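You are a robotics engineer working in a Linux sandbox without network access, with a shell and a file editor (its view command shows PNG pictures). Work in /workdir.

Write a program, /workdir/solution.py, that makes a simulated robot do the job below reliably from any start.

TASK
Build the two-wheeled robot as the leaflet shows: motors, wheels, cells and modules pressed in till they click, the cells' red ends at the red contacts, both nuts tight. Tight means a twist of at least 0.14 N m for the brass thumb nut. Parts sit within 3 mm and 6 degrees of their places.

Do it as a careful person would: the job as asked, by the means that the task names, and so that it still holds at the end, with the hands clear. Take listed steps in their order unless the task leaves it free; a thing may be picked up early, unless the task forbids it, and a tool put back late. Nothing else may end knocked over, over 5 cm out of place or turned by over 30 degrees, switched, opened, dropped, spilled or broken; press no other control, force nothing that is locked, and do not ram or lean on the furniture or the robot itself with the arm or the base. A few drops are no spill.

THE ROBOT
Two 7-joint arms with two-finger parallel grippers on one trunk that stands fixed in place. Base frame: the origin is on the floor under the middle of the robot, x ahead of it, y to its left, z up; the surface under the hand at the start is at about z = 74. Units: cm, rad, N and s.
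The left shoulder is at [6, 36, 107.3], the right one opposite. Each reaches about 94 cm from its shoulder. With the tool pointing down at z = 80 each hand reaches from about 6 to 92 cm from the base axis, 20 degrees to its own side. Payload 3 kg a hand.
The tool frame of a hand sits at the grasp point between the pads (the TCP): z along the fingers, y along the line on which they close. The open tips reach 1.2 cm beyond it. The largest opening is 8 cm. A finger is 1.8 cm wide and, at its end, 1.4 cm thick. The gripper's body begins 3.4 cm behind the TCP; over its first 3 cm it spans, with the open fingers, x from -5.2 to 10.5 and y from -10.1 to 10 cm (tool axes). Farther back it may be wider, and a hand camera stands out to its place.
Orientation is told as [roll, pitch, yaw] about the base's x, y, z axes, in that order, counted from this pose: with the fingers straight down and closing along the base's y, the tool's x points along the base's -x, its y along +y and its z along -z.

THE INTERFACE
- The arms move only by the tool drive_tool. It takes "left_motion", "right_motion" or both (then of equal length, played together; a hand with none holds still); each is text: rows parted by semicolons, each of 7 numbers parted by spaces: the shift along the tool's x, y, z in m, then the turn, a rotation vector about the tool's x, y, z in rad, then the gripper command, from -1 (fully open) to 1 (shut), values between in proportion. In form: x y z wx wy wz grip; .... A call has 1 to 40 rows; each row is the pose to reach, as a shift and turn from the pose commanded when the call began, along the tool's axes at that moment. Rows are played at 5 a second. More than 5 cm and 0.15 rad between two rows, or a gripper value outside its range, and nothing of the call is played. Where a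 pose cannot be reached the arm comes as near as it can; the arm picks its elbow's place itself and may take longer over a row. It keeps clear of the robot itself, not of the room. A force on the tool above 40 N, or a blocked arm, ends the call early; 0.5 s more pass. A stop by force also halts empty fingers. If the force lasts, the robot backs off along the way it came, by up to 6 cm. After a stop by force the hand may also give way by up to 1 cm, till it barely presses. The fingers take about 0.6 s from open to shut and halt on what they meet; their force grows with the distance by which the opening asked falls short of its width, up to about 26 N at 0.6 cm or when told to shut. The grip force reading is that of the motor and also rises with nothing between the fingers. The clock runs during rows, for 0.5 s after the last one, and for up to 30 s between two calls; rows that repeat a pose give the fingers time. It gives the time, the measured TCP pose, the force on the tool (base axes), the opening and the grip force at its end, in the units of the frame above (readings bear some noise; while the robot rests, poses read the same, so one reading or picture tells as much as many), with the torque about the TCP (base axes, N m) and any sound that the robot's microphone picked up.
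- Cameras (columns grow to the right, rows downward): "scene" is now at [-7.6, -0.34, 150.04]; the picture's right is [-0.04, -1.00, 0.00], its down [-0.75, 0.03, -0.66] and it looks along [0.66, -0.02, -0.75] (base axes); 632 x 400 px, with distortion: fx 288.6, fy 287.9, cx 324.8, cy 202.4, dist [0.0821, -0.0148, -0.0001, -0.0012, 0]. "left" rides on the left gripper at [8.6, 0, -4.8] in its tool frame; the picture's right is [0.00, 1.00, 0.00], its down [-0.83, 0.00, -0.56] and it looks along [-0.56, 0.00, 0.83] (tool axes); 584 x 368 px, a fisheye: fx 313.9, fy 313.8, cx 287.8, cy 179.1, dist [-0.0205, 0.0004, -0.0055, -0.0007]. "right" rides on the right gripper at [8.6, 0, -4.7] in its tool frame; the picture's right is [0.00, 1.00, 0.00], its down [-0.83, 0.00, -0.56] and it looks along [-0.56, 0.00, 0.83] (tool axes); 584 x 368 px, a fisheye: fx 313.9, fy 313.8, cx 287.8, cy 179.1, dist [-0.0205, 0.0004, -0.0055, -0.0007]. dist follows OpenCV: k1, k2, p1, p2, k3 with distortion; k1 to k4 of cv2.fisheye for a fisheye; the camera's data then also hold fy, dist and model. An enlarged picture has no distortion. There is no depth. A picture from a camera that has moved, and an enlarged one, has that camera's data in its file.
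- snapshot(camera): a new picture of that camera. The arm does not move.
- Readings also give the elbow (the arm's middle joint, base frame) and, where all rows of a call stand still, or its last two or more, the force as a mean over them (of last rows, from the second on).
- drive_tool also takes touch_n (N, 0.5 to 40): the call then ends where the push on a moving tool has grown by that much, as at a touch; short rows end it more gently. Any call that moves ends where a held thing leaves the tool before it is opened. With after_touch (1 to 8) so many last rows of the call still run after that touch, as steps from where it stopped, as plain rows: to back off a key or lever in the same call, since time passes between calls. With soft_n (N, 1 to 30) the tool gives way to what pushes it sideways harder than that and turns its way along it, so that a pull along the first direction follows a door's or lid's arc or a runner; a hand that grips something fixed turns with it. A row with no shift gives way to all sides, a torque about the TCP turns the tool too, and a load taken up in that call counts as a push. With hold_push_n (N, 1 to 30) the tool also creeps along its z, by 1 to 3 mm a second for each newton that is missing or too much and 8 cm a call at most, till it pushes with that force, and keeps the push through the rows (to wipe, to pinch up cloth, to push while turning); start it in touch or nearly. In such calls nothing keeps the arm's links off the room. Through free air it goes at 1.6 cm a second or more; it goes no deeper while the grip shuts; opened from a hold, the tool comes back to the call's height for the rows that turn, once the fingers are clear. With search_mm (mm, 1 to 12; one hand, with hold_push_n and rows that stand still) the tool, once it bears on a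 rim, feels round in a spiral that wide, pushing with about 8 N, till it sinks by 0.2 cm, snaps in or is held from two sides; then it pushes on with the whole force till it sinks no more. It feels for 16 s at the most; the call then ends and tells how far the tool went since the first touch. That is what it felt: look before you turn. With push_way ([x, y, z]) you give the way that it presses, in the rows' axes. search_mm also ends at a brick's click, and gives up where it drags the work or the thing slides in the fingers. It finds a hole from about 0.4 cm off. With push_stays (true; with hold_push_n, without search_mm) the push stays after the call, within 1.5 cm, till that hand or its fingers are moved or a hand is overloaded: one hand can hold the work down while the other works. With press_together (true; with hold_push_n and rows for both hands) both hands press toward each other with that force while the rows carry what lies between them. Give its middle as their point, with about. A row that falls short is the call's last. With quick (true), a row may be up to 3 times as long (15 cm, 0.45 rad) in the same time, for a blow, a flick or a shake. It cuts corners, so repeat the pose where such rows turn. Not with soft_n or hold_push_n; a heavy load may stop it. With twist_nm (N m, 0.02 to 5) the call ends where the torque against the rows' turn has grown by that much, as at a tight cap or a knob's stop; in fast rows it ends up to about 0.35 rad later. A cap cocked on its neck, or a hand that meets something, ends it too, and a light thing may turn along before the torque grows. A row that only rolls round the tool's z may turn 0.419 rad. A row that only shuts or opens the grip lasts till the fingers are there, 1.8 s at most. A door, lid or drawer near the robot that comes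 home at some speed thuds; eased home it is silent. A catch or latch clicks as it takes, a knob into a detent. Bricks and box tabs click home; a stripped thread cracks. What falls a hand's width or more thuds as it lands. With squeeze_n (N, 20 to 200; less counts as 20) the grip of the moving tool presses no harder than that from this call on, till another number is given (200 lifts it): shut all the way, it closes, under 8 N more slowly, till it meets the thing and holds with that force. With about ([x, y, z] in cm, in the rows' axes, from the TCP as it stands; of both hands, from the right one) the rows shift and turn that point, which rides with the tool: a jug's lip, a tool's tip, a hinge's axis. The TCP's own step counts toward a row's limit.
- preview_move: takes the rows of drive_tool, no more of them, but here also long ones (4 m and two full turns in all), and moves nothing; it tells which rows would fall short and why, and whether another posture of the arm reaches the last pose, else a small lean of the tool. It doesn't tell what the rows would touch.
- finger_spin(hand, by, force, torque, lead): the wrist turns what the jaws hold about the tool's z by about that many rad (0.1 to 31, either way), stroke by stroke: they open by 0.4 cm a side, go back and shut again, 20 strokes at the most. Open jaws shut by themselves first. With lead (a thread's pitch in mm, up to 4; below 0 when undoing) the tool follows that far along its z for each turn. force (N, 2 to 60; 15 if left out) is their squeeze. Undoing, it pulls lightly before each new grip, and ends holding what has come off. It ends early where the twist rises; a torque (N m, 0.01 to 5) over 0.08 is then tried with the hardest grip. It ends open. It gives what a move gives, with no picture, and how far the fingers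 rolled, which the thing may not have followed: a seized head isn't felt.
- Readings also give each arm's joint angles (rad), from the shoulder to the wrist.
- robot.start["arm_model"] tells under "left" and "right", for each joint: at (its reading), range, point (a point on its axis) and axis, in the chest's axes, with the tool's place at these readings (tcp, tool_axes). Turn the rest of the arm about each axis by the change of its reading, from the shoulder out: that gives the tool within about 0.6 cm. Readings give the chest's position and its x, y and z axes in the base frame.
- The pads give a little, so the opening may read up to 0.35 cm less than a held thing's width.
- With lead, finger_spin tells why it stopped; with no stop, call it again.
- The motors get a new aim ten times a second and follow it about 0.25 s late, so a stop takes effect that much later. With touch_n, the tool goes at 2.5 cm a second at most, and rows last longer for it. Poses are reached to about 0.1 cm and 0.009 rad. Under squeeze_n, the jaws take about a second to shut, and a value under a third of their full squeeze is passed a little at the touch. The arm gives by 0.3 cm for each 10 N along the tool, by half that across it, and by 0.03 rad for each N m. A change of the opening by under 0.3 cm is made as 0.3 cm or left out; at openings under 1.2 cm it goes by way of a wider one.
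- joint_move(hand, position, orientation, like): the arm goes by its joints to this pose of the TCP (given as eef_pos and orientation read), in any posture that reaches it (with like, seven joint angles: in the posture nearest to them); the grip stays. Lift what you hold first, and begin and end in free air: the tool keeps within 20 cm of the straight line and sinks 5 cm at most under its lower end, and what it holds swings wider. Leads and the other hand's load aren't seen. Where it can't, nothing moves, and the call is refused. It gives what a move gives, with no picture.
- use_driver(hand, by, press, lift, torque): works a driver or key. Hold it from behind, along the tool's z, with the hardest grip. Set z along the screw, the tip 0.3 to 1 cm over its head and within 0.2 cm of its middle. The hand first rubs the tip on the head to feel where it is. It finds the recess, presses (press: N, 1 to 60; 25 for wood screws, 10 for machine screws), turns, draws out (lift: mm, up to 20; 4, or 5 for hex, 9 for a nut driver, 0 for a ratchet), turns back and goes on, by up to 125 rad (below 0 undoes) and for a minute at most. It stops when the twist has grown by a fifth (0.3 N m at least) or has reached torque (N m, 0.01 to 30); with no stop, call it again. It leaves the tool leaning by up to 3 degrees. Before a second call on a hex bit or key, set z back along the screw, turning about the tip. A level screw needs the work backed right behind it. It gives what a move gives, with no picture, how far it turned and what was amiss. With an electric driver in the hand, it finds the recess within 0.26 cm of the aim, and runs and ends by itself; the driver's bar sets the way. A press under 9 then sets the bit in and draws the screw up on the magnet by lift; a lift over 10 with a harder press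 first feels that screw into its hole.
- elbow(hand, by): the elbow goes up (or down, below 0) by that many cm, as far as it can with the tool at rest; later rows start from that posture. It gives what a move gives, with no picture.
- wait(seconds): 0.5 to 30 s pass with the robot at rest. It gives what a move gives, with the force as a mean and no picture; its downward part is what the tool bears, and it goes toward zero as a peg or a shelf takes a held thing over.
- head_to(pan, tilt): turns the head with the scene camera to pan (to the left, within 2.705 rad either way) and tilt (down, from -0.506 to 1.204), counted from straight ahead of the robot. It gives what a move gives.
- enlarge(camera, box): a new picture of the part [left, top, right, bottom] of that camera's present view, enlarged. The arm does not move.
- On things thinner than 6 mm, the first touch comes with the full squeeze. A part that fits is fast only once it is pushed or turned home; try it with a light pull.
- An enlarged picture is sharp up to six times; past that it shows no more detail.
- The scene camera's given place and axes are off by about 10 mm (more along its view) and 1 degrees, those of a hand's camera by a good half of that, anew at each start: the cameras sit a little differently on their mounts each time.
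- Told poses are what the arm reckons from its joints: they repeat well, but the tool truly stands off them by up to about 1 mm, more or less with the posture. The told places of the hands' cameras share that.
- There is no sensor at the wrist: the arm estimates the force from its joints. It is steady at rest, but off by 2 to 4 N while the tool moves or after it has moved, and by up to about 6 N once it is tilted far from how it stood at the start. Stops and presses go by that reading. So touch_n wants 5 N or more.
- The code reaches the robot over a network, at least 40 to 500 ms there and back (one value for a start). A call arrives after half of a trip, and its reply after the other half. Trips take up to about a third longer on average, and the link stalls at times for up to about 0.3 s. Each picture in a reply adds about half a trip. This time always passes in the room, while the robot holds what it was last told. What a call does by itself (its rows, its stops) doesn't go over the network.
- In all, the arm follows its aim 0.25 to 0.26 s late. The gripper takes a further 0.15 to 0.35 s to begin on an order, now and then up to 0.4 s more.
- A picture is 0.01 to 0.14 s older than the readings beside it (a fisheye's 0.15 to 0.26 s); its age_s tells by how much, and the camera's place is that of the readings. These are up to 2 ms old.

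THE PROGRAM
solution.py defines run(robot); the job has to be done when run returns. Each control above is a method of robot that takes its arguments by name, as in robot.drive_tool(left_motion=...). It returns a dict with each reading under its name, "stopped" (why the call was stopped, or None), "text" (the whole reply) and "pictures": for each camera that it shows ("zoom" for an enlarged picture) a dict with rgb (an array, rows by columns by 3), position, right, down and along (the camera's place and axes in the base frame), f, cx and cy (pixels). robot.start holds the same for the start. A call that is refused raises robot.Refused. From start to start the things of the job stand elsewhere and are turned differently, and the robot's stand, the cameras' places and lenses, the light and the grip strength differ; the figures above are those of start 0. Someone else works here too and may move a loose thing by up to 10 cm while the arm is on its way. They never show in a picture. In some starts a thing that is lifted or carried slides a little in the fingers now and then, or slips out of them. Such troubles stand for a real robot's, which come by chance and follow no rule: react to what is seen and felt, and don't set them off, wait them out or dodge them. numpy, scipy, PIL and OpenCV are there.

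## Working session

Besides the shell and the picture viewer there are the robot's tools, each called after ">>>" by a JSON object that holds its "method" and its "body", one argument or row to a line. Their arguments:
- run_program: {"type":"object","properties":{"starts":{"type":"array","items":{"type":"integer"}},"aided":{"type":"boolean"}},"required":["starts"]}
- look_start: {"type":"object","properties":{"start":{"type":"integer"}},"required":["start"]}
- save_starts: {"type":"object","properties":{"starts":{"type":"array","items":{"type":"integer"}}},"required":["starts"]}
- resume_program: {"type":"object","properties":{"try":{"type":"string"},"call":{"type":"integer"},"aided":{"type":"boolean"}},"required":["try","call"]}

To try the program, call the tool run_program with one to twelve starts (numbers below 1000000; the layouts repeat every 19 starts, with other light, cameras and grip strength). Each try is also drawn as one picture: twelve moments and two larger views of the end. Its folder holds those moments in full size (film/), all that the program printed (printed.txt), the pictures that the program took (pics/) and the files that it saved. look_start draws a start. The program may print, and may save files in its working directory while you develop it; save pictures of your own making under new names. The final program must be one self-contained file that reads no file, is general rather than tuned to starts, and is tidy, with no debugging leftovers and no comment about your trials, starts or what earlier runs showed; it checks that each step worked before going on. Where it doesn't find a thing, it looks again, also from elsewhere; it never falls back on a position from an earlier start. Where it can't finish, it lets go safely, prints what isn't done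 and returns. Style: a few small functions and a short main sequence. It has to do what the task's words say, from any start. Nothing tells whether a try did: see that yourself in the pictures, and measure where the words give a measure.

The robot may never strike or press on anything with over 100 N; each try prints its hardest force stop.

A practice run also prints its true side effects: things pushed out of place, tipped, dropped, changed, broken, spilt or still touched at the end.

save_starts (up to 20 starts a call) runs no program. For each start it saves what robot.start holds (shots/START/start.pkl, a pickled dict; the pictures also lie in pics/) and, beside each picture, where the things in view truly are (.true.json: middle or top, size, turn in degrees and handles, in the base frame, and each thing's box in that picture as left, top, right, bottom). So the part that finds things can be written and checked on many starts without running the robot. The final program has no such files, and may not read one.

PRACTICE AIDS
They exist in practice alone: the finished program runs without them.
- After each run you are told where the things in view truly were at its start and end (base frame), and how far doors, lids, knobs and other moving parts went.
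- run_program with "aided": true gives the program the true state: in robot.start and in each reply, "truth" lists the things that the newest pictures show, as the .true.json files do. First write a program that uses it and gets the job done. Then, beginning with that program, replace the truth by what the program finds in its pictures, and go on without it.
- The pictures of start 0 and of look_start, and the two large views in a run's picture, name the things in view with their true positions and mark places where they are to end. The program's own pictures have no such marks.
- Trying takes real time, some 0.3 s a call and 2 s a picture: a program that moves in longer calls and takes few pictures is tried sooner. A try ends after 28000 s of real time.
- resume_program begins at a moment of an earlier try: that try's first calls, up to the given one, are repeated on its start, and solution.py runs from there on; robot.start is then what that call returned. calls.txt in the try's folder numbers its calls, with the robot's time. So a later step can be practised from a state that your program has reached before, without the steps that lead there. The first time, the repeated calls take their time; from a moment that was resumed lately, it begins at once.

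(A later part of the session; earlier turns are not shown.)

```bash
cd /workdir; cat src/c_arm.py src/d_bench.py src/e_plan.py
```

```text
# ---------------------------------------------------------------- arms

DOWN = np.diag([-1.0, 1.0, -1.0])


class Trouble(Exception):
    """A step did not go as meant."""


def hand_pose(at, yaw=0.0, pitch=0.0, roll=0.0):
    return pose(at, Rot.from_euler("xyz", (roll, pitch, yaw)).as_matrix() @ DOWN)


def shifted(T, shift):
    return pose(T[:3, 3] + shift, T[:3, :3])


def camera_pose(picture):
    u, _, v = np.linalg.svd(np.c_[picture["right"], picture["down"], picture["along"]])
    return pose(picture["position"], u @ v)


def sweeps(A, B, stride=4.5, turn=0.14):
    """Evenly spaced poses from A to B: with the wrist rolling the short way round, then the long way."""
    between = Rot.from_matrix(A[:3, :3].T @ B[:3, :3])
    short = (2 * np.arctan2(*between.as_quat()[2:]) + np.pi) % (2 * np.pi) - np.pi
    lean, way = (between * Rot.from_rotvec((0, 0, -short))).as_rotvec(), B[:3, 3] - A[:3, 3]
    for roll in (short, short - np.copysign(2 * np.pi, short)):
        count = int(max(1, np.ceil(np.linalg.norm(way) / stride), np.ceil(np.hypot(roll, np.linalg.norm(lean)) / turn)))
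        yield [shifted(A, k * way) @ pose(turn=k * lean) @ pose(turn=(0, 0, k * roll)) for k in np.arange(1, count + 1) / count]


class Chain:
    """An arm's kinematics, to foresee what it can reach."""

    def __init__(self, start, side):
        model, chest = start["arm_model"][side], pose(start["chest position"], np.transpose(start["chest axes"]))
        self.rest, (self.low, self.high) = np.array(model["at"]), np.transpose(model["range"])
        self.points, self.axes = carry(chest, model["point"]), unit(np.array(model["axis"]) @ chest[:3, :3].T)
        self.tool = chest @ pose(model["tcp"], np.transpose(model["tool_axes"]))

    def forward(self, angles):
        T, points, axes = np.eye(4), [], []
        for point, axis, R in zip(self.points, self.axes, Rot.from_rotvec(self.axes * (angles - self.rest)[:, None]).as_matrix()):
            points.append(carry(T, point))
            axes.append(T[:3, :3] @ axis)
            T = T @ pose(point - R @ point, R)
        return T @ self.tool, np.array(points), np.array(axes)

    def solve(self, goal, angles, margin=0.08):
        """Joint angles near the given ones that reach the goal, or None."""
        low, high = self.low + margin, self.high - margin
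        for _ in range(40):
            T, points, axes = self.forward(angles)
            miss = offset(T, goal) / (30, 30, 30, 1, 1, 1)
            if np.linalg.norm(miss) < 1e-3:
                return angles
            J = np.r_[np.cross(axes, T[:3, 3] - points).T / 30, axes.T]
            for _ in range(2):
                step = J.T @ np.linalg.solve(J @ J.T + 1e-3 * np.eye(6), miss)
                J[:, ((angles <= low) & (step < 0)) | ((angles >= high) & (step > 0))] = 0
            angles = np.clip(angles + step * min(1, 0.4 / (np.abs(step).max() + 1e-9)), low, high)
        return None

    def follow(self, path, angles):
        for T in path[2:-1:3] + path[-1:]:
            angles = self.solve(T, angles)
            if angles is None:
                break
        return angles


class Arm:
    """One arm with its gripper and camera. Its poses are in the chassis's frame, as this arm reckons it."""

    def __init__(self, robot, side):
        self.robot, self.side, self.reply = robot, side, robot.start
        self.sign = 1 if side == "left" else -1
        self.chain = Chain(robot.start, side)
        self.frame, self.mount, self.white, self.opening = np.eye(4), np.eye(4), np.full(3, 170.0), 8.0
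        self.clicks = 0
        self.lens, self.home = robot.start["pictures"][side], self.read("joint angles")
        self.camera = inv(self.pose) @ camera_pose(self.lens)

    def read(self, name):
        return np.array(self.reply[f"{self.side}_{name}"], float)

    @property
    def pose(self):
        return inv(self.frame) @ hand_pose(self.read("eef_pos"), *self.read("orientation")[::-1])

    def outward(self, T):
        """The direction from the shoulder to a pose."""
        return unit(T[:3, 3] - carry(inv(self.frame), self.chain.points[0]))

    def reaches(self, goal):
        goal, wrist = self.frame @ goal, np.arange(7) == 6
        guesses = sorted((self.home + wrist * roll for roll in np.arange(-3, 2.1, 0.5)),
                         key=lambda angles: np.linalg.norm(offset(self.chain.forward(angles)[0], goal)[3:]))
        return self.chain.solve(goal, guesses[0], 0.15) is not None

    def route(self, stops):
        """Poses through the stops that the joints can follow, resting a moment at each."""
        path, angles = [self.pose], self.read("joint angles")
        for stop in stops:
            for leg in sweeps(path[-1], stop):
                end = self.chain.follow([self.frame @ T for T in leg], angles)
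                if end is not None:
                    break
            else:
                raise Trouble(f"the {self.side} arm finds no way")
            if np.abs(offset(path[-1], stop)).max() > 0.02:
                path, angles = path + leg + leg[-1:], end
        return path[1:] or path

    def follow(self, path):
        if not self.drive(path) or not self.near(path[-1], 0.8):
            raise Trouble(f"the {self.side} arm was held up")

    def drive(self, path, **options):
        """Play poses as rows, counted from where the tool reads. False if a call was stopped."""
        while path:
            here = inv(self.pose)
            count = min(len(path), 40 if all(np.linalg.norm(turn_of(here @ T)) < 2.8 for T in path[:40]) else 18)
            rows = [(*(here @ T)[:3, 3] / 100, *turn_of(here @ T), 1 - self.opening / 4) for T in path[:count]]
            text = ";".join(" ".join(f"{value:.6f}" for value in row) for row in rows)
            self.reply = self.robot.drive_tool(**{f"{self.side}_motion": text}, **options)
            self.clicks += any(sound in str(self.reply.get("heard")) for sound in ("snap", "click"))
            if self.reply["stopped"] or (path[count:] and not self.near(path[count - 1])):
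                return False
            path = path[count:]
        return True

    def near(self, goal, within=0.4):
        miss = offset(self.pose, goal)
        return np.linalg.norm(miss[:3]) < within and np.linalg.norm(miss[3:]) < within / 15

    def move(self, goal, stride=2.0, rest=0, **options):
        """Go straight to a nearby pose."""
        path = next(sweeps(self.pose, goal, stride))
        return self.drive(path + path[-1:] * rest, **options)

    def settle(self, goal, within=0.04):
        for _ in range(4):
            if self.near(goal, within) or not self.move(goal):
                break

    def grip(self, opening, **options):
        """Open or shut the fingers to a width; returns the width they reach."""
        self.opening = float(np.clip(opening, 0, 8))
        self.drive([self.pose] * 2, **options)
        return self.read("grip_width")

    def look(self, point, radius):
        """An enlarged view of a ball of this radius around a point."""
        c = carry(inv(self.pose @ self.camera @ self.mount), point)
        centre = self.lens["f"] * np.arctan2(np.hypot(*c[:2]), c[2]) * unit(c[:2]) + (self.lens["cx"], self.lens["cy"])
        half, size = max(42.0, self.lens["f"] * np.arctan(radius / np.linalg.norm(c))), np.array(self.lens["rgb"].shape[1::-1])
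        centre = np.clip(centre, 20, size - 20)
        box = np.r_[np.maximum(centre - half, 0), np.minimum(centre + half, size)]
        picture = self.robot.enlarge(camera=self.side, box=[int(v) for v in box])["pictures"]["zoom"]
        return View(picture, inv(self.frame) @ camera_pose(picture) @ self.mount, self.white)
# ---------------------------------------------------------------- the bench

class Part:
    def __init__(self, kind, T):
        self.kind, self.shape, self.pose = kind, SHAPES[kind], T
        self.placed, self.failures = False, Counter()

    @property
    def middle(self):
        return carry(self.pose, self.shape.middle)


class Bench:
    """The arms and all that is known of the parts."""

    def __init__(self, robot):
        self.robot, self.arms = robot, [Arm(robot, "left"), Arm(robot, "right")]
        self.parts, self.working = [], None

    def things(self, but=None):
        return [(CHASSIS, HERE), (FIXTURES, HERE), (SURROUNDINGS, HERE)] + [(p.shape, p.pose) for p in self.parts if p is not but]

    def loose(self, kind):
        return [part for part in self.parts if part.kind == kind and not part.placed]
# ---------------------------------------------------------------- room for the hand

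@lru_cache(None)
def hand_points(width):
    """Points on the hand's surface, in its own frame."""
    def grid(xs, ys, zs):
        return np.stack(np.meshgrid(xs, ys, zs), -1).reshape(-1, 3)
    line = np.linspace
    pad = grid(line(-0.9, 0.9, 10), width / 2 + line(0, 1.45, 8), (1.2, 0.6, 0, -0.6))
    shank = np.concatenate([grid((-1.1, 0, 1.1), width / 2 + y + line(-1, 0, 3), z) for y, z in zip(line(1.6, 2.6, 5), line(-0.9, -2.7, 5))])
    body = np.concatenate([grid(line(-x, x, 7), line(0, 10.5, 18), z) for x, z in ((2.4, -3.1), (3.0, -5), (3.5, -7), (3.5, -9.5))])
    sides = np.concatenate([grid(x, line(0, 1.9, 3), z) for x, z in (
        (line(-5.6, -3, 5), -4.2), (-5.6, line(-8.5, -4.2, 6)), (line(3, 9.4, 10), -4.1), (10.2, -5.0), (11.0, -6.0), (11.7, -7.2))])
    a = line(0, np.pi, 16)
    wrist = np.concatenate([np.c_[r * np.cos(a), r * np.sin(a), z + 0 * a] for r, z in ((8, -10), (9, -13), (10, -17), (11, -22))])
    half = np.concatenate([pad, shank, body, sides, wrist])
    return np.concatenate([half, half * (1, -1, 1)])


class Relief:
    """The height of whatever stands on the bench, millimetre by millimetre."""

    CORNER = np.array([-60.0, -70.0])

    def __init__(self, things):
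        self.heights, self.grown = np.full((1050, 1400), TABLE, np.float32), {}
        solids = [carry(T, points) for shape, T in things for _, points in shape.solids]
        for points in sorted(solids, key=lambda points: points[:, 2].max()):
            ring = cv2.convexHull(np.round((points[:, :2] - self.CORNER)[:, ::-1] * 160).astype(np.int32))
            cv2.fillConvexPoly(self.heights, ring, float(points[:, 2].max()), cv2.LINE_8, 4)

    def room(self, points, margin):
        """How far the points stand above all that is within the margin of them; below zero they collide."""
        if margin not in self.grown:
            size = 2 * round(10 * margin) + 1
            self.grown[margin] = cv2.dilate(self.heights, np.ones((size, size), np.uint8))
        cells = np.clip(np.round((points[..., :2] - self.CORNER) * 10).astype(int), 0, np.array(self.heights.shape) - 1)
        return (points[..., 2] - self.grown[margin][cells[..., 0], cells[..., 1]]).min(-1)


# ---------------------------------------------------------------- choosing a grasp

# Where each kind may be pinched: point, direction of the jaws (degrees from y), width, depths on the pads, cost.
MOTOR_PINCHES = [((-0.4, 0, 1.6), 0, 1.9, (0.5, 0.8), 0), ((0, 0, 1.5), 90, 6.5, (0.5, 0.8), 2)]
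PINCHES = {
    "yellow motor": MOTOR_PINCHES,
    "blue motor": MOTOR_PINCHES,
    "wheel": [((0, -0.3, 0), 90, 5.39, (0.65, 0.85), 0)],
    "cell": [((0, 0, 0.4), 0, 6.5, (0.8, 0.95), 0), ((0, 0, 0), 90, 1.82, (0.5, 0.8), 1)],
    "spacer": [((0, 0, 2.3), 0, 1.4, (0.5, 0.8), 0)],
    "deck": [((0, 0, 0.45), 90, 1.42, (0.9,), 0), ((0, 0, 0.45), 0, 4.82, (0.9,), 0.5)],
    "nut": [((0, 0, 1.2), 0, 2.2, (0.9,), 0)],
    "screen": [((0, 0, 0.88), turn, 2.7, (0.6, 0.8), 0) for turn in (0, 90)],
    "driver": [((0, 0, 0.88), 0, 2.2, (0.6, 0.8), 0), ((0, 0, 0.88), 90, 2.4, (0.6, 0.8), 0)],
    "buzzer": [((0, 0, 1.3), turn, 1.8, (0.6, 0.85), 0) for turn in range(0, 180, 30)],
    "sensor": [((0.47, 0, z), 0, 4.5, (0.3, 0.6, 0.9), 0) for z in (1.9, 2.4)] + [((-0.05, 0, 2.2), 90, 1.2, (0.6, 0.85), 1)],
    "controller": [((0, 0, 0.88), 0, 5.6, (0.6, 0.8), 0), ((0, 0, 0.88), 90, 2.8, (0.6, 0.8), 0)],
}
ROUND_ABOUT = {"wheel": 1, "cell": 1, "spacer": 2, "nut": 2}
LEANS = np.radians([0, 10, 20, 30, 40, 50, 60, 75, 90, 105, 120, 130, 140, 150, 160, 170, 180])
Grasp = namedtuple("Grasp", "pose width cost")
Plan = namedtuple("Plan", "cost arm part grasp pick gap put direct")


@lru_cache(None)
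def grasps(kind):
    """Hand poses in the part's frame at which only the pads meet it."""
    shape, found = SHAPES[kind], []
    for point, turn, width, depths, cost in PINCHES[kind]:
        hand = hand_points(width + 0.4)
        for yaw, lean, depth in product(np.radians([turn, turn + 180]), np.r_[LEANS, -LEANS[1:-1]], depths):
            G = hand_pose(point, yaw, lean) @ pose((0, 0, -depth))
            if not shape.holds(carry(G, hand), 0.08):
                found.append(Grasp(G, width, cost + depth - depths[0]))
    return found


def same_poses(kind, T):
    """All poses in which a part looks and sits as it does at T."""
    if kind not in ROUND_ABOUT:
        return T[None]
    return np.array([T @ pose(turn=np.eye(3)[ROUND_ABOUT[kind]] * angle) for angle in np.radians(np.arange(0, 360, 15))])


def hand_choices(relief, poses, grasp, gaps, clear):
    """The clear hand poses for a grasp on any of the part's poses, cheapest first, each with its cost and finger gap."""
    hands = poses @ grasp.pose
    hands = hands[(hands[:, 2, 2] < -0.45) & (np.abs(hands[:, 2, 1]) < 0.3)]
    choices = []
    for rank, gap in enumerate(gaps if len(hands) else ()):
        points = hand_points(min(grasp.width + 2 * gap, 8)) @ hands[:, :3, :3].transpose(0, 2, 1) + hands[:, None, :3, 3]
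        rooms = np.array([relief.room(points, margin) for margin in (0.2, 0.4, 0.8)]) > clear
        costs = rank + (0, 1.5, 0.5) @ ~rooms + 4 * np.arccos(-hands[:, 2, 2].clip(-1, 1)) + 0.1 * hands[:, 0, 0]
        choices += [(cost, T, gap) for cost, T in zip(costs[rooms[0]], hands[rooms[0]])]
    return sorted(choices, key=lambda choice: choice[0])


def first_reached(arm, choices):
    for cost, T, gap in choices[:16]:
        if arm.reaches(shifted(T, 1.5 * arm.outward(T) + (0, 0, 3))):
            return cost, T, gap
    return None


def best_plan(bench, parts, places, direct, arms):
    """The cheapest way to take one of the parts and set it at one of the places, or None."""
    offers = []
    for part in parts:
        relief, poses = Relief(bench.things(but=part)), same_poses(part.kind, part.pose)
        for grasp in grasps(part.kind):
            picks = hand_choices(relief, poses, grasp, (0.6, 0.3), 0.2)
            puts = picks and hand_choices(relief, places, grasp, (0.25,), 0.1)
            for arm in arms if puts else ():
                base = grasp.cost + part.failures[arm.side] + 0.5 * (arm is not bench.working) - 0.03 * arm.sign * (part.pose[1, 3] + places[0, 1, 3])
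                offers.append((base + picks[0][0] + puts[0][0], base, arm, part, grasp, picks, puts))
    best = None
    for least, base, arm, part, grasp, picks, puts in sorted(offers, key=lambda offer: offer[0])[:60]:
        if best and least >= best.cost:
            break
        pick = first_reached(arm, picks)
        put = pick and first_reached(arm, puts)
        if put and not (best and base + pick[0] + put[0] >= best.cost):
            best = Plan(base + pick[0] + put[0], arm, part, grasp, pick[1], pick[2], put[1] @ inv(grasp.pose), direct)
    return best


def resting_places(bench, part):
    """Upright poses on the freest spot of table that both arms reach."""
    relief = Relief(bench.things(but=part))
    free = cv2.distanceTransform((relief.heights < TABLE + 0.1).astype(np.uint8), cv2.DIST_L2, 3)[::10, ::10] / 10
    spots = np.moveaxis(np.indices(free.shape), 0, -1) + Relief.CORNER
    middle = carry(inv(bench.arms[0].frame), (48, 0, 0))[:2]
    worth = np.minimum(free, part.shape.radius + 9) - 0.3 * np.linalg.norm(spots - middle, axis=-1) - 99 * (spots[..., 0] < -28)
    spot = spots[np.unravel_index(worth.argmax(), worth.shape)]
    return np.array([pose((*spot, TABLE - part.shape.low[2]), (0, 0, yaw)) for yaw in np.radians(np.arange(0, 360, 45))])


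def plan_for(bench, parts, goal, arms):
    """Straight to the goal if that can be done, else by way of a free spot where the part is gripped anew."""
    kind = parts[0].kind
    plan = best_plan(bench, parts, same_poses(kind, shifted(goal, (0, 0, LET_GO.get(kind, 0)))), True, arms)
    for part in parts if plan is None or plan.cost > 5 else ():
        relay = best_plan(bench, [part], resting_places(bench, part), False, arms)
        if relay and (plan is None or relay.cost + 4 < plan.cost):
            plan = relay._replace(cost=relay.cost + 4)
    return plan
```

```bash
cd /workdir; cat src/f_find.py src/g_steps.py
```

```text
# ---------------------------------------------------------------- finding things

class Evidence:
    """For each pixel of a view: how much better each paint explains it than the bare table or mat does."""

    STEP = 2

    def __init__(self, view, things):
        self.view = view
        tints = tint(cv2.resize(view.rgb, None, fx=1 / self.STEP, fy=1 / self.STEP, interpolation=cv2.INTER_AREA))
        lit = tints.copy()
        lit[..., 0] -= np.clip(lit[..., 0] - TINTS[MAT, 0], -0.3, 0.3)
        ground = np.maximum(*(np.exp(-0.5 * (((lit - (TINTS[MAT, 0], *TINTS[paint, 1:])) / (0.15, 0.04, 0.04)) ** 2).sum(-1))
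                              for paint in (MAT, PAINTS.index("table"))))
        self.maps = np.array([np.log((likeness(tints, paint) + 0.05) / (ground + 0.05)) for paint in range(len(PAINTS))], np.float32)
        self.maps[:, [0, -1]] = self.maps[:, :, [0, -1]] = 0
        for shape, T in things:
            self.explain(shape, T)

    def explain(self, shape, T):
        """Take a known thing's pixels out of the search; on a fixture, coloured things still count."""
        mask = np.zeros(self.maps.shape[1:], np.uint8)
        for _, points in shape.solids:
            pixels = np.clip(self.view.project(carry(T, points)) / self.STEP, -3000, 3000)
            cv2.fillConvexPoly(mask, cv2.convexHull(pixels.round().astype(np.int32)), 1)
        mask = cv2.dilate(mask, np.ones((5, 5), np.uint8)) > 0
        coloured = (np.linalg.norm(TINTS[:, 1:], axis=1) > 0.4) & (shape is FIXTURES)
        self.maps[:, mask] = np.maximum(self.maps[:, mask], 0) * coloured[:, None]

    def scores(self, shape, T, shifts, count):
        """The evidence, in square centimetres, for the shape at T moved by each of the shifts."""
        view, middle = self.view, carry(T, shape.middle)
        line = np.linspace(-1, 1, count) * shape.radius
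        ahead = unit(middle - view.eye)
        across = unit(np.cross(ahead, view.T[:3, 1]))
        rays = unit(middle - view.eye + line[:, None, None] * across + line[:, None] * np.cross(ahead, across)).reshape(-1, 3)
        depth, paint = shape.cast(T, view.eye, rays)
        hit = paint != UNKNOWN
        pixels = view.project(view.eye + rays[hit] * depth[hit, None] + shifts[:, None]) / self.STEP + 0.25
        columns, rows = np.moveaxis(np.clip(pixels.astype(int), 0, np.array(self.maps.shape[:0:-1]) - 1), -1, 0)
        return self.maps[paint[hit], rows, columns].sum(-1) * (line[1] - line[0]) ** 2

    def best(self, shape, poses, reach, steps, count):
        """The likeliest of the poses, each moved up to the reach over the table, and its evidence."""
        line = np.linspace(-reach, reach, steps)
        shifts = np.array([(x, y, 0) for x in line for y in line])
        scores = np.array([self.scores(shape, T, shifts, count) for T in poses])
        which, where = np.unravel_index(scores.argmax(), scores.shape)
        return shifted(poses[which], shifts[where]), scores.max()

    def spots(self, shape):
        """Points over the table where the shape's paints stand out, the strongest first."""
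        scale = self.view.f / self.STEP / max(self.view.eye[2] - TABLE, 1)
        strength = cv2.GaussianBlur(np.maximum(self.maps[np.unique(shape.paint)].max(0), 0), (0, 0), 0.35 * scale)
        size = int(2 * shape.radius * scale) | 1
        peaks = np.argwhere((strength == cv2.dilate(strength, np.ones((size, size), np.uint8))) & (strength > 0.25))
        rays = self.view.rays(peaks[np.argsort(-strength[tuple(peaks.T)]), ::-1] * self.STEP)
        return self.view.eye + rays * (TABLE + 1.3 - self.view.eye[2]) / rays[:, 2:]


def spun(shape, T, count):
    """T turned in even steps about the upright through the shape's middle."""
    middle = pose(carry(T, shape.middle))
    return [middle @ pose(turn=(0, 0, angle)) @ inv(middle) @ T for angle in np.arange(count) * 2 * np.pi / count]


def resting(shape, down):
    """The shape's pose on the table at the origin, with this side down."""
    R = Rot.align_vectors([(0, 0, -1)], [down])[0].as_matrix()
    return pose((*-(R @ shape.middle)[:2], TABLE - (shape.points @ R[2]).min()), R)


def recognise(evidence, kind, T, reach, others):
    """Search round the pose T for a part that rests the same way. Returns its pose, its evidence and the share of outline seen."""
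    shape = SHAPES[kind]
    upright_round = kind in ROUND_ABOUT and abs(T[2, ROUND_ABOUT[kind]]) > 0.9
    T, score = evidence.best(shape, spun(shape, T, 1 if upright_round else 24), reach, 17, 18)
    if score < 0.08 * shape.radius ** 2:
        return T, score, 0.0
    slack = (0.5, 0.5, 0.3, 0.1, 0.1, 0.1) if kind == "deck" else (0.5, 0.5, 0.03, 0.003, 0.003, 0.001 if upright_round else 0.1)
    for _ in range(3):
        T, seen, _ = fit(shape, T, [evidence.view], slack, 0.2 + 0.13 * shape.radius, others, count=500)
        better, score = evidence.best(shape, spun(shape, T, 1 if upright_round else 24), 0.12, 3, 44)
        if np.linalg.norm(offset(T, better)[3:]) < 0.1:
            break
        T = better
    return T, score, seen


def viewpoint(arm, point, yaw, pitch, distance):
    """The hand pose whose camera looks at a point from this far."""
    T = hand_pose(ORIGIN, yaw, pitch)
    camera = T @ arm.camera
    return shifted(T, point - distance * camera[:3, 2] - camera[:3, 3])
# ---------------------------------------------------------------- moving about

UP = np.array([0.0, 0.0, 1.0])


def at_height(T, z):
    return shifted(T, UP * (z - T[2, 3]))


def travel(bench, arm, goal, load=None, grip=None):
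    """Up, across and down to a pose, as low as the things on the bench allow."""
    if bench.working not in (None, arm):
        park(bench, bench.working)
    bench.working = arm
    relief, start = Relief(bench.things(but=load)), arm.pose
    points = np.concatenate([hand_points(width)[::5] for width in (0, 2.7, 5.4, 8)])
    if load is not None:
        points = np.r_[points, carry(inv(grip), load.shape.wires)]
    level, routes = max(start[2, 3], goal[2, 3]), []
    for limit in (99, 8, 0):
        stops = [start, *(shifted(T, (limit - T[0, 3], 0, 0)) for T in (start, goal) if T[0, 3] > limit), goal]
        stops = [at_height(T, level) for T in stops]
        try:
            swept = np.array([carry(T, points) for T in [stops[0], *arm.route(stops)]])
            swept = np.concatenate([swept[:-1] + share * np.diff(swept, axis=0) for share in (0, 0.33, 0.67, 1)]).reshape(-1, 3)
            lift = max(0, 1.2 - relief.room(swept, 1.0), TABLE + 4 - swept[:, 2].min())
            stops = [at_height(T, level + lift) for T in stops] + [goal]
            routes.append((lift + 0.5 * len(stops), arm.route(stops)))
        except Trouble:
            continue
        if lift < 6:
            break
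    if not routes:
        raise Trouble(f"the {arm.side} arm finds no way")
    arm.follow(min(routes, key=lambda route: route[0])[1])


def park(bench, arm):
    travel(bench, arm, inv(arm.frame) @ hand_pose((56, 50 * arm.sign, 100)))
    bench.working = None


def fingers(arm):
    return Shape(*finger_solids(float(arm.read("grip_width")))), arm.pose


def around(bench, arm, part, *also):
    """What may hide a part from the hand's camera, or stand behind it."""
    return [thing for thing in bench.things(but=part) if thing[0] not in (SURROUNDINGS, *also)] + [fingers(arm)]


# ---------------------------------------------------------------- taking and placing

def sight(bench, arm, part):
    """Measure a loose part from close by; False if it is not where it was thought to be."""
    view = arm.look(part.middle, part.shape.radius + 1.5)
    slack = (0.5, 0.5, 0.3, 0.1, 0.1, 0.1) if part.kind == "deck" else (0.5, 0.5, 0.03, 0.003, 0.003, 0.1)
    T, seen, _ = fit(part.shape, part.pose, [view], slack, 0.5, around(bench, arm, part))
    if seen > 0.4:
        part.pose = T
    return seen > 0.4


def take(bench, plan):
    """Grip and lift the planned part. Returns the hand's pose in the part's frame, or None if the plan is out of date."""
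    arm, part, planned = plan.arm, plan.part, plan.part.pose
    arm.opening = min(8, plan.grasp.width + 2 * plan.gap)
    travel(bench, arm, shifted(plan.pick, 5.5 * UP))
    if not sight(bench, arm, part):
        raise Trouble(f"the {part.kind} is not where it was")
    moved = offset(planned, part.pose)
    if np.linalg.norm(moved[:3]) > 0.4 or np.linalg.norm(moved[3:]) > 0.06 and part.kind != "deck":
        return None
    pick = part.pose @ inv(planned) @ plan.pick
    arm.move(shifted(pick, 2.5 * UP))
    if not arm.move(pick, 0.5, touch_n=10) and not arm.near(pick, 0.3):
        raise Trouble(f"the fingers met something at the {part.kind}")
    arm.settle(pick, 0.08)
    grip = inv(part.pose) @ arm.pose
    if abs(arm.grip(0) - plan.grasp.width + 0.1) > 0.3 or not arm.move(shifted(pick, 2.5 * UP), 0.6):
        raise Trouble(f"the {part.kind} was not gripped")
    return grip


def base_of(bench, part):
    """The thing that a part is mounted on, with its pose."""
    decks = [(p.shape, p.pose) for p in bench.parts if p.kind == "deck" and p.placed and p is not part]
    return decks[0] if decks else (CHASSIS, HERE)


def measure(bench, arm, part, T):
    """A part near T and the work under it, from one picture: the part's pose, the work's displacement, the share seen."""
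    shape, base = base_of(bench, part)
    view, others = arm.look(carry(T, part.shape.middle), max(part.shape.radius + 1, 4.5)), around(bench, arm, part, shape)
    firm, loose = (fit(part.shape, T, [view], slack, reach, others + [(shape, base)], arm.pose[:3, :3]) for slack, reach in (
        ((0.05, 0.05, 0.04, 0.002, 0.002, 0.003), 0.2), ((0.3, 0.1, 0.3, 0.02, 0.1, 0.02), 0.5)))
    T, seen, _ = loose if loose[1] > firm[1] + 0.08 else firm
    found, _, _ = fit(shape, base, [view], (0.15, 0.15, 0.1, 0.003, 0.003, 0.005), 0.25, others + [(part.shape, T)])
    return T, found @ inv(base), seen


def way_in(kind, goal):
    return goal[:3, 1] if kind == "wheel" else -UP


def line_up(bench, plan, goal, grip):
    """Hold the part just outside its seat. Returns the hand's pose for the seated part."""
    arm, part = plan.arm, plan.part
    hover, shift = shifted(goal, -way_in(part.kind, goal) * (ENTRY.get(part.kind, 0.7) + 0.45)), HERE
    travel(bench, arm, shifted(hover @ grip, 1.5 * UP), part, grip)
    for _ in range(4):
        arm.settle(shift @ hover @ grip, 0.06)
        held, shift, seen = measure(bench, arm, part, arm.pose @ inv(grip))
        grip, miss = inv(held) @ arm.pose, offset(held, shift @ hover)
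        if np.linalg.norm(miss[:3]) < 0.2 and np.linalg.norm(miss[3:]) < 0.03:
            arm.settle(shift @ hover @ grip)
            return shift @ goal @ grip
    raise Trouble(f"the {part.kind} could not be lined up")


def push(arm, way):
    """Press along the way, harder each time, until a click is heard. The aim is slanted to undo the arm's sideways give."""
    outward = unit(arm.outward(arm.pose) * (1, 1, 0))
    aim = way + 0.4 * (outward @ way * UP + UP @ way * outward)
    for force in (22, 32):
        if not arm.clicks:
            arm.move(shifted(arm.pose, 2.4 * aim), 0.15, touch_n=force)


def slide_in(arm, end, way, beyond):
    """Go along the way until the part bears; where it meets a rim early, feel for the hole. Returns how short it is."""
    arm.move(shifted(end, beyond * way), 0.2, touch_n=8)
    if offset(arm.pose, end)[:3] @ way > 0.4:
        arm.drive([arm.pose] * 10, hold_push_n=10, search_mm=3, push_way=[float(v) for v in way @ arm.pose[:3, :3]])
        arm.move(shifted(arm.pose, 0.6 * way), 0.2, touch_n=5)
    return offset(arm.pose, end)[:3] @ way


def let_go(arm, plan):
    arm.grip(plan.grasp.width + 0.5)
    arm.move(shifted(arm.pose, 3 * UP), 0.75)


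def press(bench, part, goal):
    """Press a part home with the shut fingertips."""
    way, relief = way_in(part.kind, goal), Relief(bench.things(but=part))
    tips = [Grasp(hand_pose(PRESS_AT[part.kind], yaw), 0.0, 0) for yaw in np.radians((90, 270) if part.kind == "wheel" else range(0, 360, 90))]
    choices = sorted((c for tip in tips for c in hand_choices(relief, goal[None], tip, (0,), 0.1)), key=lambda choice: choice[0])
    for arm in sorted(bench.arms, key=lambda arm: arm is not bench.working):
        choice = first_reached(arm, choices)
        if choice:
            arm.opening = 0
            travel(bench, arm, shifted(choice[1], -1.2 * way))
            arm.settle(shifted(choice[1], -1.0 * way))
            arm.move(shifted(choice[1], 0.4 * way), 0.25, touch_n=8)
            push(arm, way)
            arm.move(shifted(choice[1], -1.0 * way), 0.5)
            return arm


def mount(bench, plan, grip, goal):
    arm, part = plan.arm, plan.part
    goal = shifted(plan.put, -UP * LET_GO.get(part.kind, 0))
    end, way = line_up(bench, plan, goal, grip), way_in(part.kind, goal)
    arm.clicks = 0
    if part.kind in ("cell", "spacer", "deck"):
        short = slide_in(arm, shifted(end, UP * LET_GO.get(part.kind, 0)), way, 0.0)
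    elif part.kind == "nut":
        arm.move(end, 0.15, touch_n=6)
        print("nut short", offset(arm.pose, end)[:3] @ way)
        for k in range(3):
            arm.reply = arm.robot.finger_spin(hand=arm.side, by=31, force=15, torque=0.2, lead=1.0)
            print("nut short", offset(arm.pose, end)[:3] @ way)
            if "twist" in arm.reply["text"]:
                break
        short = 0
    else:
        short = slide_in(arm, end, way, 0.4)
        push(arm, way)
    print(part.kind, "short", short, offset(arm.pose, end), "clicks", arm.clicks)
    let_go(arm, plan)
    part.pose = goal
    if part.kind in PRESS_AT and not arm.clicks:
        arm = press(bench, part, goal)
        print("pressed, clicks", arm.clicks)
        arm.opening = 4
        arm.move(shifted(arm.pose, 3 * UP), rest=3)
    T, shift, seen = measure(bench, arm, part, goal)
    print("check", part.kind, offset(shift @ goal, T) * [1, 1, 1, 57, 57, 57], round(seen, 2))
    part.placed = True
    if part.kind == "deck":
        part.pose = inv(shift) @ T


def set_down(bench, plan, grip):
    arm, part = plan.arm, plan.part
    travel(bench, arm, shifted(plan.put @ grip, 1.5 * UP), part, grip)
    arm.move(shifted(plan.put @ grip, -0.1 * UP), 0.2, touch_n=6)
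    part.pose = plan.put
    let_go(arm, plan)


def do_step(bench, kind, goal):
    for _ in range(5):
        plan = plan_for(bench, bench.loose(kind), goal, bench.arms)
        print("plan", kind, plan.arm.side, round(plan.cost, 1), plan.direct, plan.grasp.width, plan.gap)
        grip = take(bench, plan)
        if grip is not None and plan.direct:
            return mount(bench, plan, grip, goal)
        if grip is not None:
            set_down(bench, plan, grip)
```

```bash
cd /workdir; cat dev/hook.py dev/common.py dev/x3.py dev/x4.py dev/cfg.py dev/tr.py dev/t_plan.py dev/t_scene.py dev/show.py mont.py; ls runs runs/013* shots/1 shots/1/pics
```

```text
# dev only: logging proxy, saved pictures, saved state
import re, pickle, time, sys, os
import numpy as np
np.set_printoptions(precision=3,suppress=True,linewidth=200)
class Proxy:
    def __init__(s,robot,verbose=True):
        s._r=robot; s.start=robot.start; s.Refused=robot.Refused; s.n=0; s.verbose=verbose; s.time=robot.start['time']; s.truth={}
        s.last=robot.start
    def __getattr__(s,name):
        if name.startswith('_'): raise AttributeError(name)
        f=getattr(s._r,name)
        def call(**kw):
            r=f(**kw); s.n+=1; s.time=r.get('time',s.time); s.last=r
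            if name not in('enlarge','snapshot'):
                extra=[l for l in r['text'].split('\n') if l and not l.startswith(('left_','right_','time','chest','head','left joints','right joints','stopped in'))]
                opts={k:v for k,v in kw.items() if not k.endswith('_motion') and k!='push_way'}
                if extra or r['stopped'] or (opts and s.verbose and opts.get('touch_n')!=10):
                    side=kw.get('hand') or ('left' if 'left_motion' in kw else 'right')
                    print(f'   [{s.n} t={s.time:.1f}] {name.replace("drive_tool","")} {opts} pos',r[side+'_eef_pos'],'F',r[side+'_wrist_force'],'w',r[side+'_grip_width'],'|',re.sub(r'stopped in row (\d+) .*as much as was asked.*',r'touch\1',r['stopped'] or '')[:150],'|',' / '.join(extra)[:600])
            return r
        return call
sys_path = __import__('sys').path; sys_path.insert(0,'/workdir/dev'); sys_path.insert(0,'/workdir')
from hook import *
_s=open('/workdir/dev/x1.py').read(); exec(_s[_s.index('def truth_pose'):_s.index('def keep')]); exec(_s[_s.index('def viewpoint'):_s.index('def calibrate')])
_fit=fit; FITS=[]
NAMES={id(v):k for k,v in SHAPES.items()}; NAMES[id(CHASSIS)]='chassis'
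def fit(shape,guess,views,slack,reach=0.4,others=(),axes=np.eye(3),count=900):
    T,seen,F=_fit(shape,guess,views,slack,reach,others,axes,count)
    if LOGFIT[0]:
        n=NAMES.get(id(shape),'x'); print(f'     fit {n} call {ROBOT[0].n} #{len(FITS)}',offset(guess,T)*[1,1,1,57,57,57],round(seen,2))
        v=views[0]; FITS.append(dict(name=n,T=T,guess=guess,rgb=(v.rgb*128).clip(0,255).astype('uint8'),cam=v.T,f=v.f,c=v.centre,call=ROBOT[0].n,others=[(NAMES.get(id(s),'fix' if s is FIXTURES else float(2*np.abs(s.points[:,1]).min())),P) for s,P in others]))
    return T,seen,F
LOGFIT=[True]; ROBOT=[None]
KEYS=('frame','mount','white','opening','home','camera','lens')
def save(bench,k,tag):
    pickle.dump(dict(arms=[{n:getattr(a,n) for n in KEYS} for a in bench.arms],parts=[(p.kind,p.pose,p.placed) for p in bench.parts],working=bench.working and bench.working.side,k=k,model=MODEL[0]),open(f'/workdir/dev/st/{tag}_{k}.pkl','wb'))
    print(f'SAVED before step {k} at call {bench.robot.n} t={bench.robot.time:.0f}')
MODEL=[None]
def load(robot,tag,k):
    S=pickle.load(open(f'/workdir/dev/st/{tag}_{k}.pkl','rb')); robot.start=dict(robot.start); MODEL[0]=S['model']
    robot.start['arm_model']=S['model']; robot.start['pictures']={s:a['lens'] for s,a in zip(('left','right'),S['arms'])}
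    b=Bench(robot)
    for a,d in zip(b.arms,S['arms']):
        a.__dict__.update(d)
        if a.side==S['working']: b.working=a
    for kind,T,pl in S['parts']: b.parts.append(Part(kind,T)); b.parts[-1].placed=pl
    return b
exec(open('/workdir/dev/common.py').read())
exec(open('/workdir/dev/cfg.py').read())
def calibrate(bench,arm):
    sights=[]
    for yaw,pitch,d in [(0.9,-0.3,24),(0,-0.45,26),(0,0.4,20),(-0.9,0.3,21),(-1.7,-0.3,24)]:
        P=[viewpoint(arm,(0,0,0),arm.sign*yaw,pitch*k,d) for k in (1,0.6,0.2,-0.2)]; P=[T for T in P if arm.reaches(shifted(T,(1,0,3)))]
        print(yaw,pitch,len(P))
        if not P: continue
        travel(bench,arm,P[0])
        v=arm.look((0,0,0),11)
        g=np.array([(x,y,TABLE) for x in np.linspace(-11,12,24) for y in (-10,-8.5,-7,7,8.5,10)]); px=v.project(g); px=px[v.shows(px)]
        v.rgb*=arm.white.astype('float32'); arm.white=np.median(v.colours(px[None])[0],0)/PAINT['mat']; v.rgb/=arm.white.astype('float32')
        T,seen,F=_fit(CHASSIS,HERE,[v],(1,1,1,.02,.02,.02),reach=1.0); T,seen,F=_fit(CHASSIS,T,[v],(1,1,1,.02,.02,.02),reach=0.2)
        sights.append((v.T,inv(v.T)@T,F))
    M,T,r=solve_mount(sights); arm.mount=M; arm.frame=arm.frame@T; print('mount',M[:3,3],np.degrees(turn_of(M)),'frame',arm.frame[:3,3],np.degrees(yaw_of(arm.frame)),r,arm.white)
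def run(robot):
    robot=ROBOT[0]=Proxy(robot); robot.n=CALL
    if FROM is None:
        MODEL[0]=robot.start['arm_model']; bench=Bench(robot)
        import json; th=json.load(open(f'/workdir/shots/{START}/pics/000_scene.true.json'))['things']; w=[t['centre'] for t in th if t['name']=='drive wheel']; C=np.array([w[0][0]-5,(w[0][1]+w[1][1])/2,77.03])
        bench.parts=[Part(*truth_pose(t,C)) for t in th]
        for a in bench.arms: a.frame=pose(C); park(bench,a)
        for a in bench.arms[::-1]: calibrate(bench,a)
    else: bench=load(robot,TAG,FROM)
    try:
        for k,(kind,goal) in enumerate(STEPS):
            if k<(FROM or 0): continue
            save(bench,k,TAG)
            if k>=UNTIL: break
            try: do_step(bench,kind,goal)
            except Trouble as e:
                print('TROUBLE',e)
                if 'not where' not in str(e): raise
                for a in bench.arms: park(bench,a)
                th=robot.snapshot(camera='scene')['truth']; th=th['things'] if isinstance(th,dict) else th
                new=[truth_pose(t,np.array([66.5,4,77.03])) for t in th if t['centre'][2]<76.5]
                bench.parts=[p for p in bench.parts if p.placed]+[Part(*t) for t in new]
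                do_step(bench,kind,goal)
    finally: pickle.dump(FITS,open('fits.pkl','wb'))
exec(open('/workdir/dev/common.py').read())
def run(robot):
    robot=ROBOT[0]=Proxy(robot,False); b=load(robot,'a',10); L=b.arms[0]
    def nut():
        th=robot.enlarge(camera='left',box=[200,200,380,367])['truth']; th=th['things'] if isinstance(th,dict) else th
        return [t for t in th if 'nut' in t['name']][:1]
    def sh(t): print(t,L.read('eef_pos'),'yaw',L.read('orientation')[2],'Tq',L.read('ft_torque'),L.read('grip_width'),L.read('gripper_force'),[(t['yaw'],t['centre'][2]) for t in nut()],L.reply.get('heard'))
    print(nut()); sh('start')
    L.grip(0); sh('shut')
    for k in range(4): L.move(L.pose@pose(turn=(0,0,0.01))); sh('turn')
    L.grip(3); sh('open')
    for tq in (0.2,0.26,0.32,0.4,0.5,0.7):
        L.reply=robot.finger_spin(hand='left',by=3,force=15,torque=tq,lead=1.0); sh(tq)
START=0; TAG='a'; FROM=9; CALL=244; UNTIL=16
from sol import *
import pickle,json,sys,time
sys.path.insert(0,'/workdir')
from mont import mont
np.set_printoptions(precision=3,suppress=True,linewidth=200)
def start(s): return pickle.load(open(f'/workdir/shots/{s}/start.pkl','rb'))
def things(s): return json.load(open(f'/workdir/shots/{s}/pics/000_scene.true.json'))['things']
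def centre(s):
    w=[t['centre'] for t in things(s) if t['name']=='drive wheel']
    return np.array([w[0][0]-5,(w[0][1]+w[1][1])/2,77.03])
src=open('/workdir/dev/x1.py').read(); exec(src[src.index('def truth_pose'):src.index('def keep')])
class Fake:
    def __init__(s,st): s.start=st
def bench_of(s):
    b=Bench(Fake(start(s))); C=centre(s)
    for a in b.arms: a.frame=pose(C)
    b.parts=[Part(*truth_pose(t,C)) for t in things(s)]
    return b
from tr import *
for s in map(int,sys.argv[1:]):
    b=bench_of(s); out=[]; t0=time.time()
    for kind,goal in STEPS:
        if not b.loose(kind): out.append(kind+':unseen'); continue
        for k in range(3):
            p=plan_for(b,b.loose(kind),goal,b.arms)
            if p is None: out.append(kind+':NONE'); b.loose(kind)[0].pose=goal; b.loose(kind)[0].placed=True; break
            b.working=p.arm; put=p.put@p.grasp.pose; le=lambda T:int(round(np.degrees(np.arccos(-T[2,2].clip(-1,1)))))
            out.append(f"{kind[:6]}{'' if p.direct else '~'}:{p.arm.side[0].upper()}{p.cost:.1f}"+(f"({le(p.pick)},{le(put)})" if le(p.pick)+le(put) else ''))
            p.part.pose=goal if p.direct else p.put
            if p.direct: p.part.placed=True; break
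    print(s,centre(s)[:2],f'{time.time()-t0:.0f}s',' '.join(out),flush=True)
from tr import *
for s in range(19):
    p=start(s)['pictures']['scene']; C=centre(s); t0=time.time()
    K=np.array([[p['f'],0,p['cx']],[0,p['fy'],p['cy']],[0,0,1]]); K2=np.array([[p['f']*2,0,p['cx']*2],[0,p['f']*2,p['cy']*2],[0,0,1]])
    m=cv2.initUndistortRectifyMap(K,p['dist'],None,K2,(1264,800),cv2.CV_32FC1); rgb=cv2.remap(p['rgb'],*m,cv2.INTER_CUBIC)
    F=pose((66,0,77.03)); v=View(dict(rgb=rgb,f=p['f']*2,cx=p['cx']*2,cy=p['cy']*2),inv(F)@camera_pose(p),1.)
    g=np.stack([*np.meshgrid(np.linspace(-28,-16,12),np.linspace(-30,30,30)),np.full((30,12),TABLE)],-1)
    v.rgb/=np.median(v.colours(v.project(g)).reshape(-1,3),0)
    E=Evidence(v,[]); S=Shape(*CHASSIS.solids,*FIXTURES.solids)
    T,sc=E.best(S,[pose(turn=(0,0,a)) for a in np.radians([-10,0,10])],20,41,70)
    print(s,(F@T)[:2,3]-C[:2],np.degrees(yaw_of(T)),round(sc),round(time.time()-t0,1))
from tr import *
import glob
def loadfits(run): return pickle.load(open(glob.glob(f'/workdir/runs/{int(run):03d}_*/fits.pkl')[0],'rb'))
def shape_of(n): return CHASSIS if n=='chassis' else FIXTURES if n=='fix' else SHAPES[n] if n in SHAPES else Shape(*finger_solids(n))
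def view_of(f): return View(dict(rgb=f['rgb'],f=f['f'],cx=f['c'][0],cy=f['c'][1]),f['cam'],128.)
def others_of(f): return [(shape_of(n),T) for n,T in f['others']]
def draw(f):
    img=overlay(view_of(f),[(shape_of(f['name']),f['T'])],others_of(f)); cv2.putText(img,f"{f['name']} {f['call']}",(5,20),0,0.7,(0,255,255),2); return img
if __name__=='__main__':
    F=loadfits(sys.argv[1]); k=[int(a) for a in sys.argv[2:]]
    mont([draw(F[i]) for i in k],'/workdir/v/a.png',4 if len(k)!=6 else 3,0.65 if len(k)>3 else 0.8)
import sys, cv2, numpy as np
def mont(files,out,cols=2,scale=1.0):
    ims=[cv2.imread(f) if isinstance(f,str) else f for f in files]
    ims=[cv2.resize(i,None,fx=scale,fy=scale,interpolation=cv2.INTER_CUBIC if scale>1 else cv2.INTER_AREA) for i in ims]
    h=max(i.shape[0] for i in ims); w=max(i.shape[1] for i in ims)
    rows=(len(ims)+cols-1)//cols
    M=np.zeros((rows*h,cols*w,3),np.uint8)
    for k,i in enumerate(ims):
        M[k//cols*h:k//cols*h+i.shape[0],k%cols*w:k%cols*w+i.shape[1]]=i
    cv2.imwrite(out,M)
if __name__=='__main__':
    mont(sys.argv[4:],sys.argv[1],int(sys.argv[2]),float(sys.argv[3]))
runs:
001_start0
003_start0
004_start0
005_start0
006_start0
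007_start0
008_start0
009_start0
010_start0
011_start0
012_start0
013_start0
014_start0

runs/013_start0:
calls.txt
film
film.png
fits.pkl
pics
printed.txt
solution.py

shots/1:
pics
start.pkl

shots/1/pics:
000_left.json
000_left.png
000_left.true.json
000_right.json
000_right.png
000_right.true.json
000_scene.json
000_scene.png
000_scene.true.json
```

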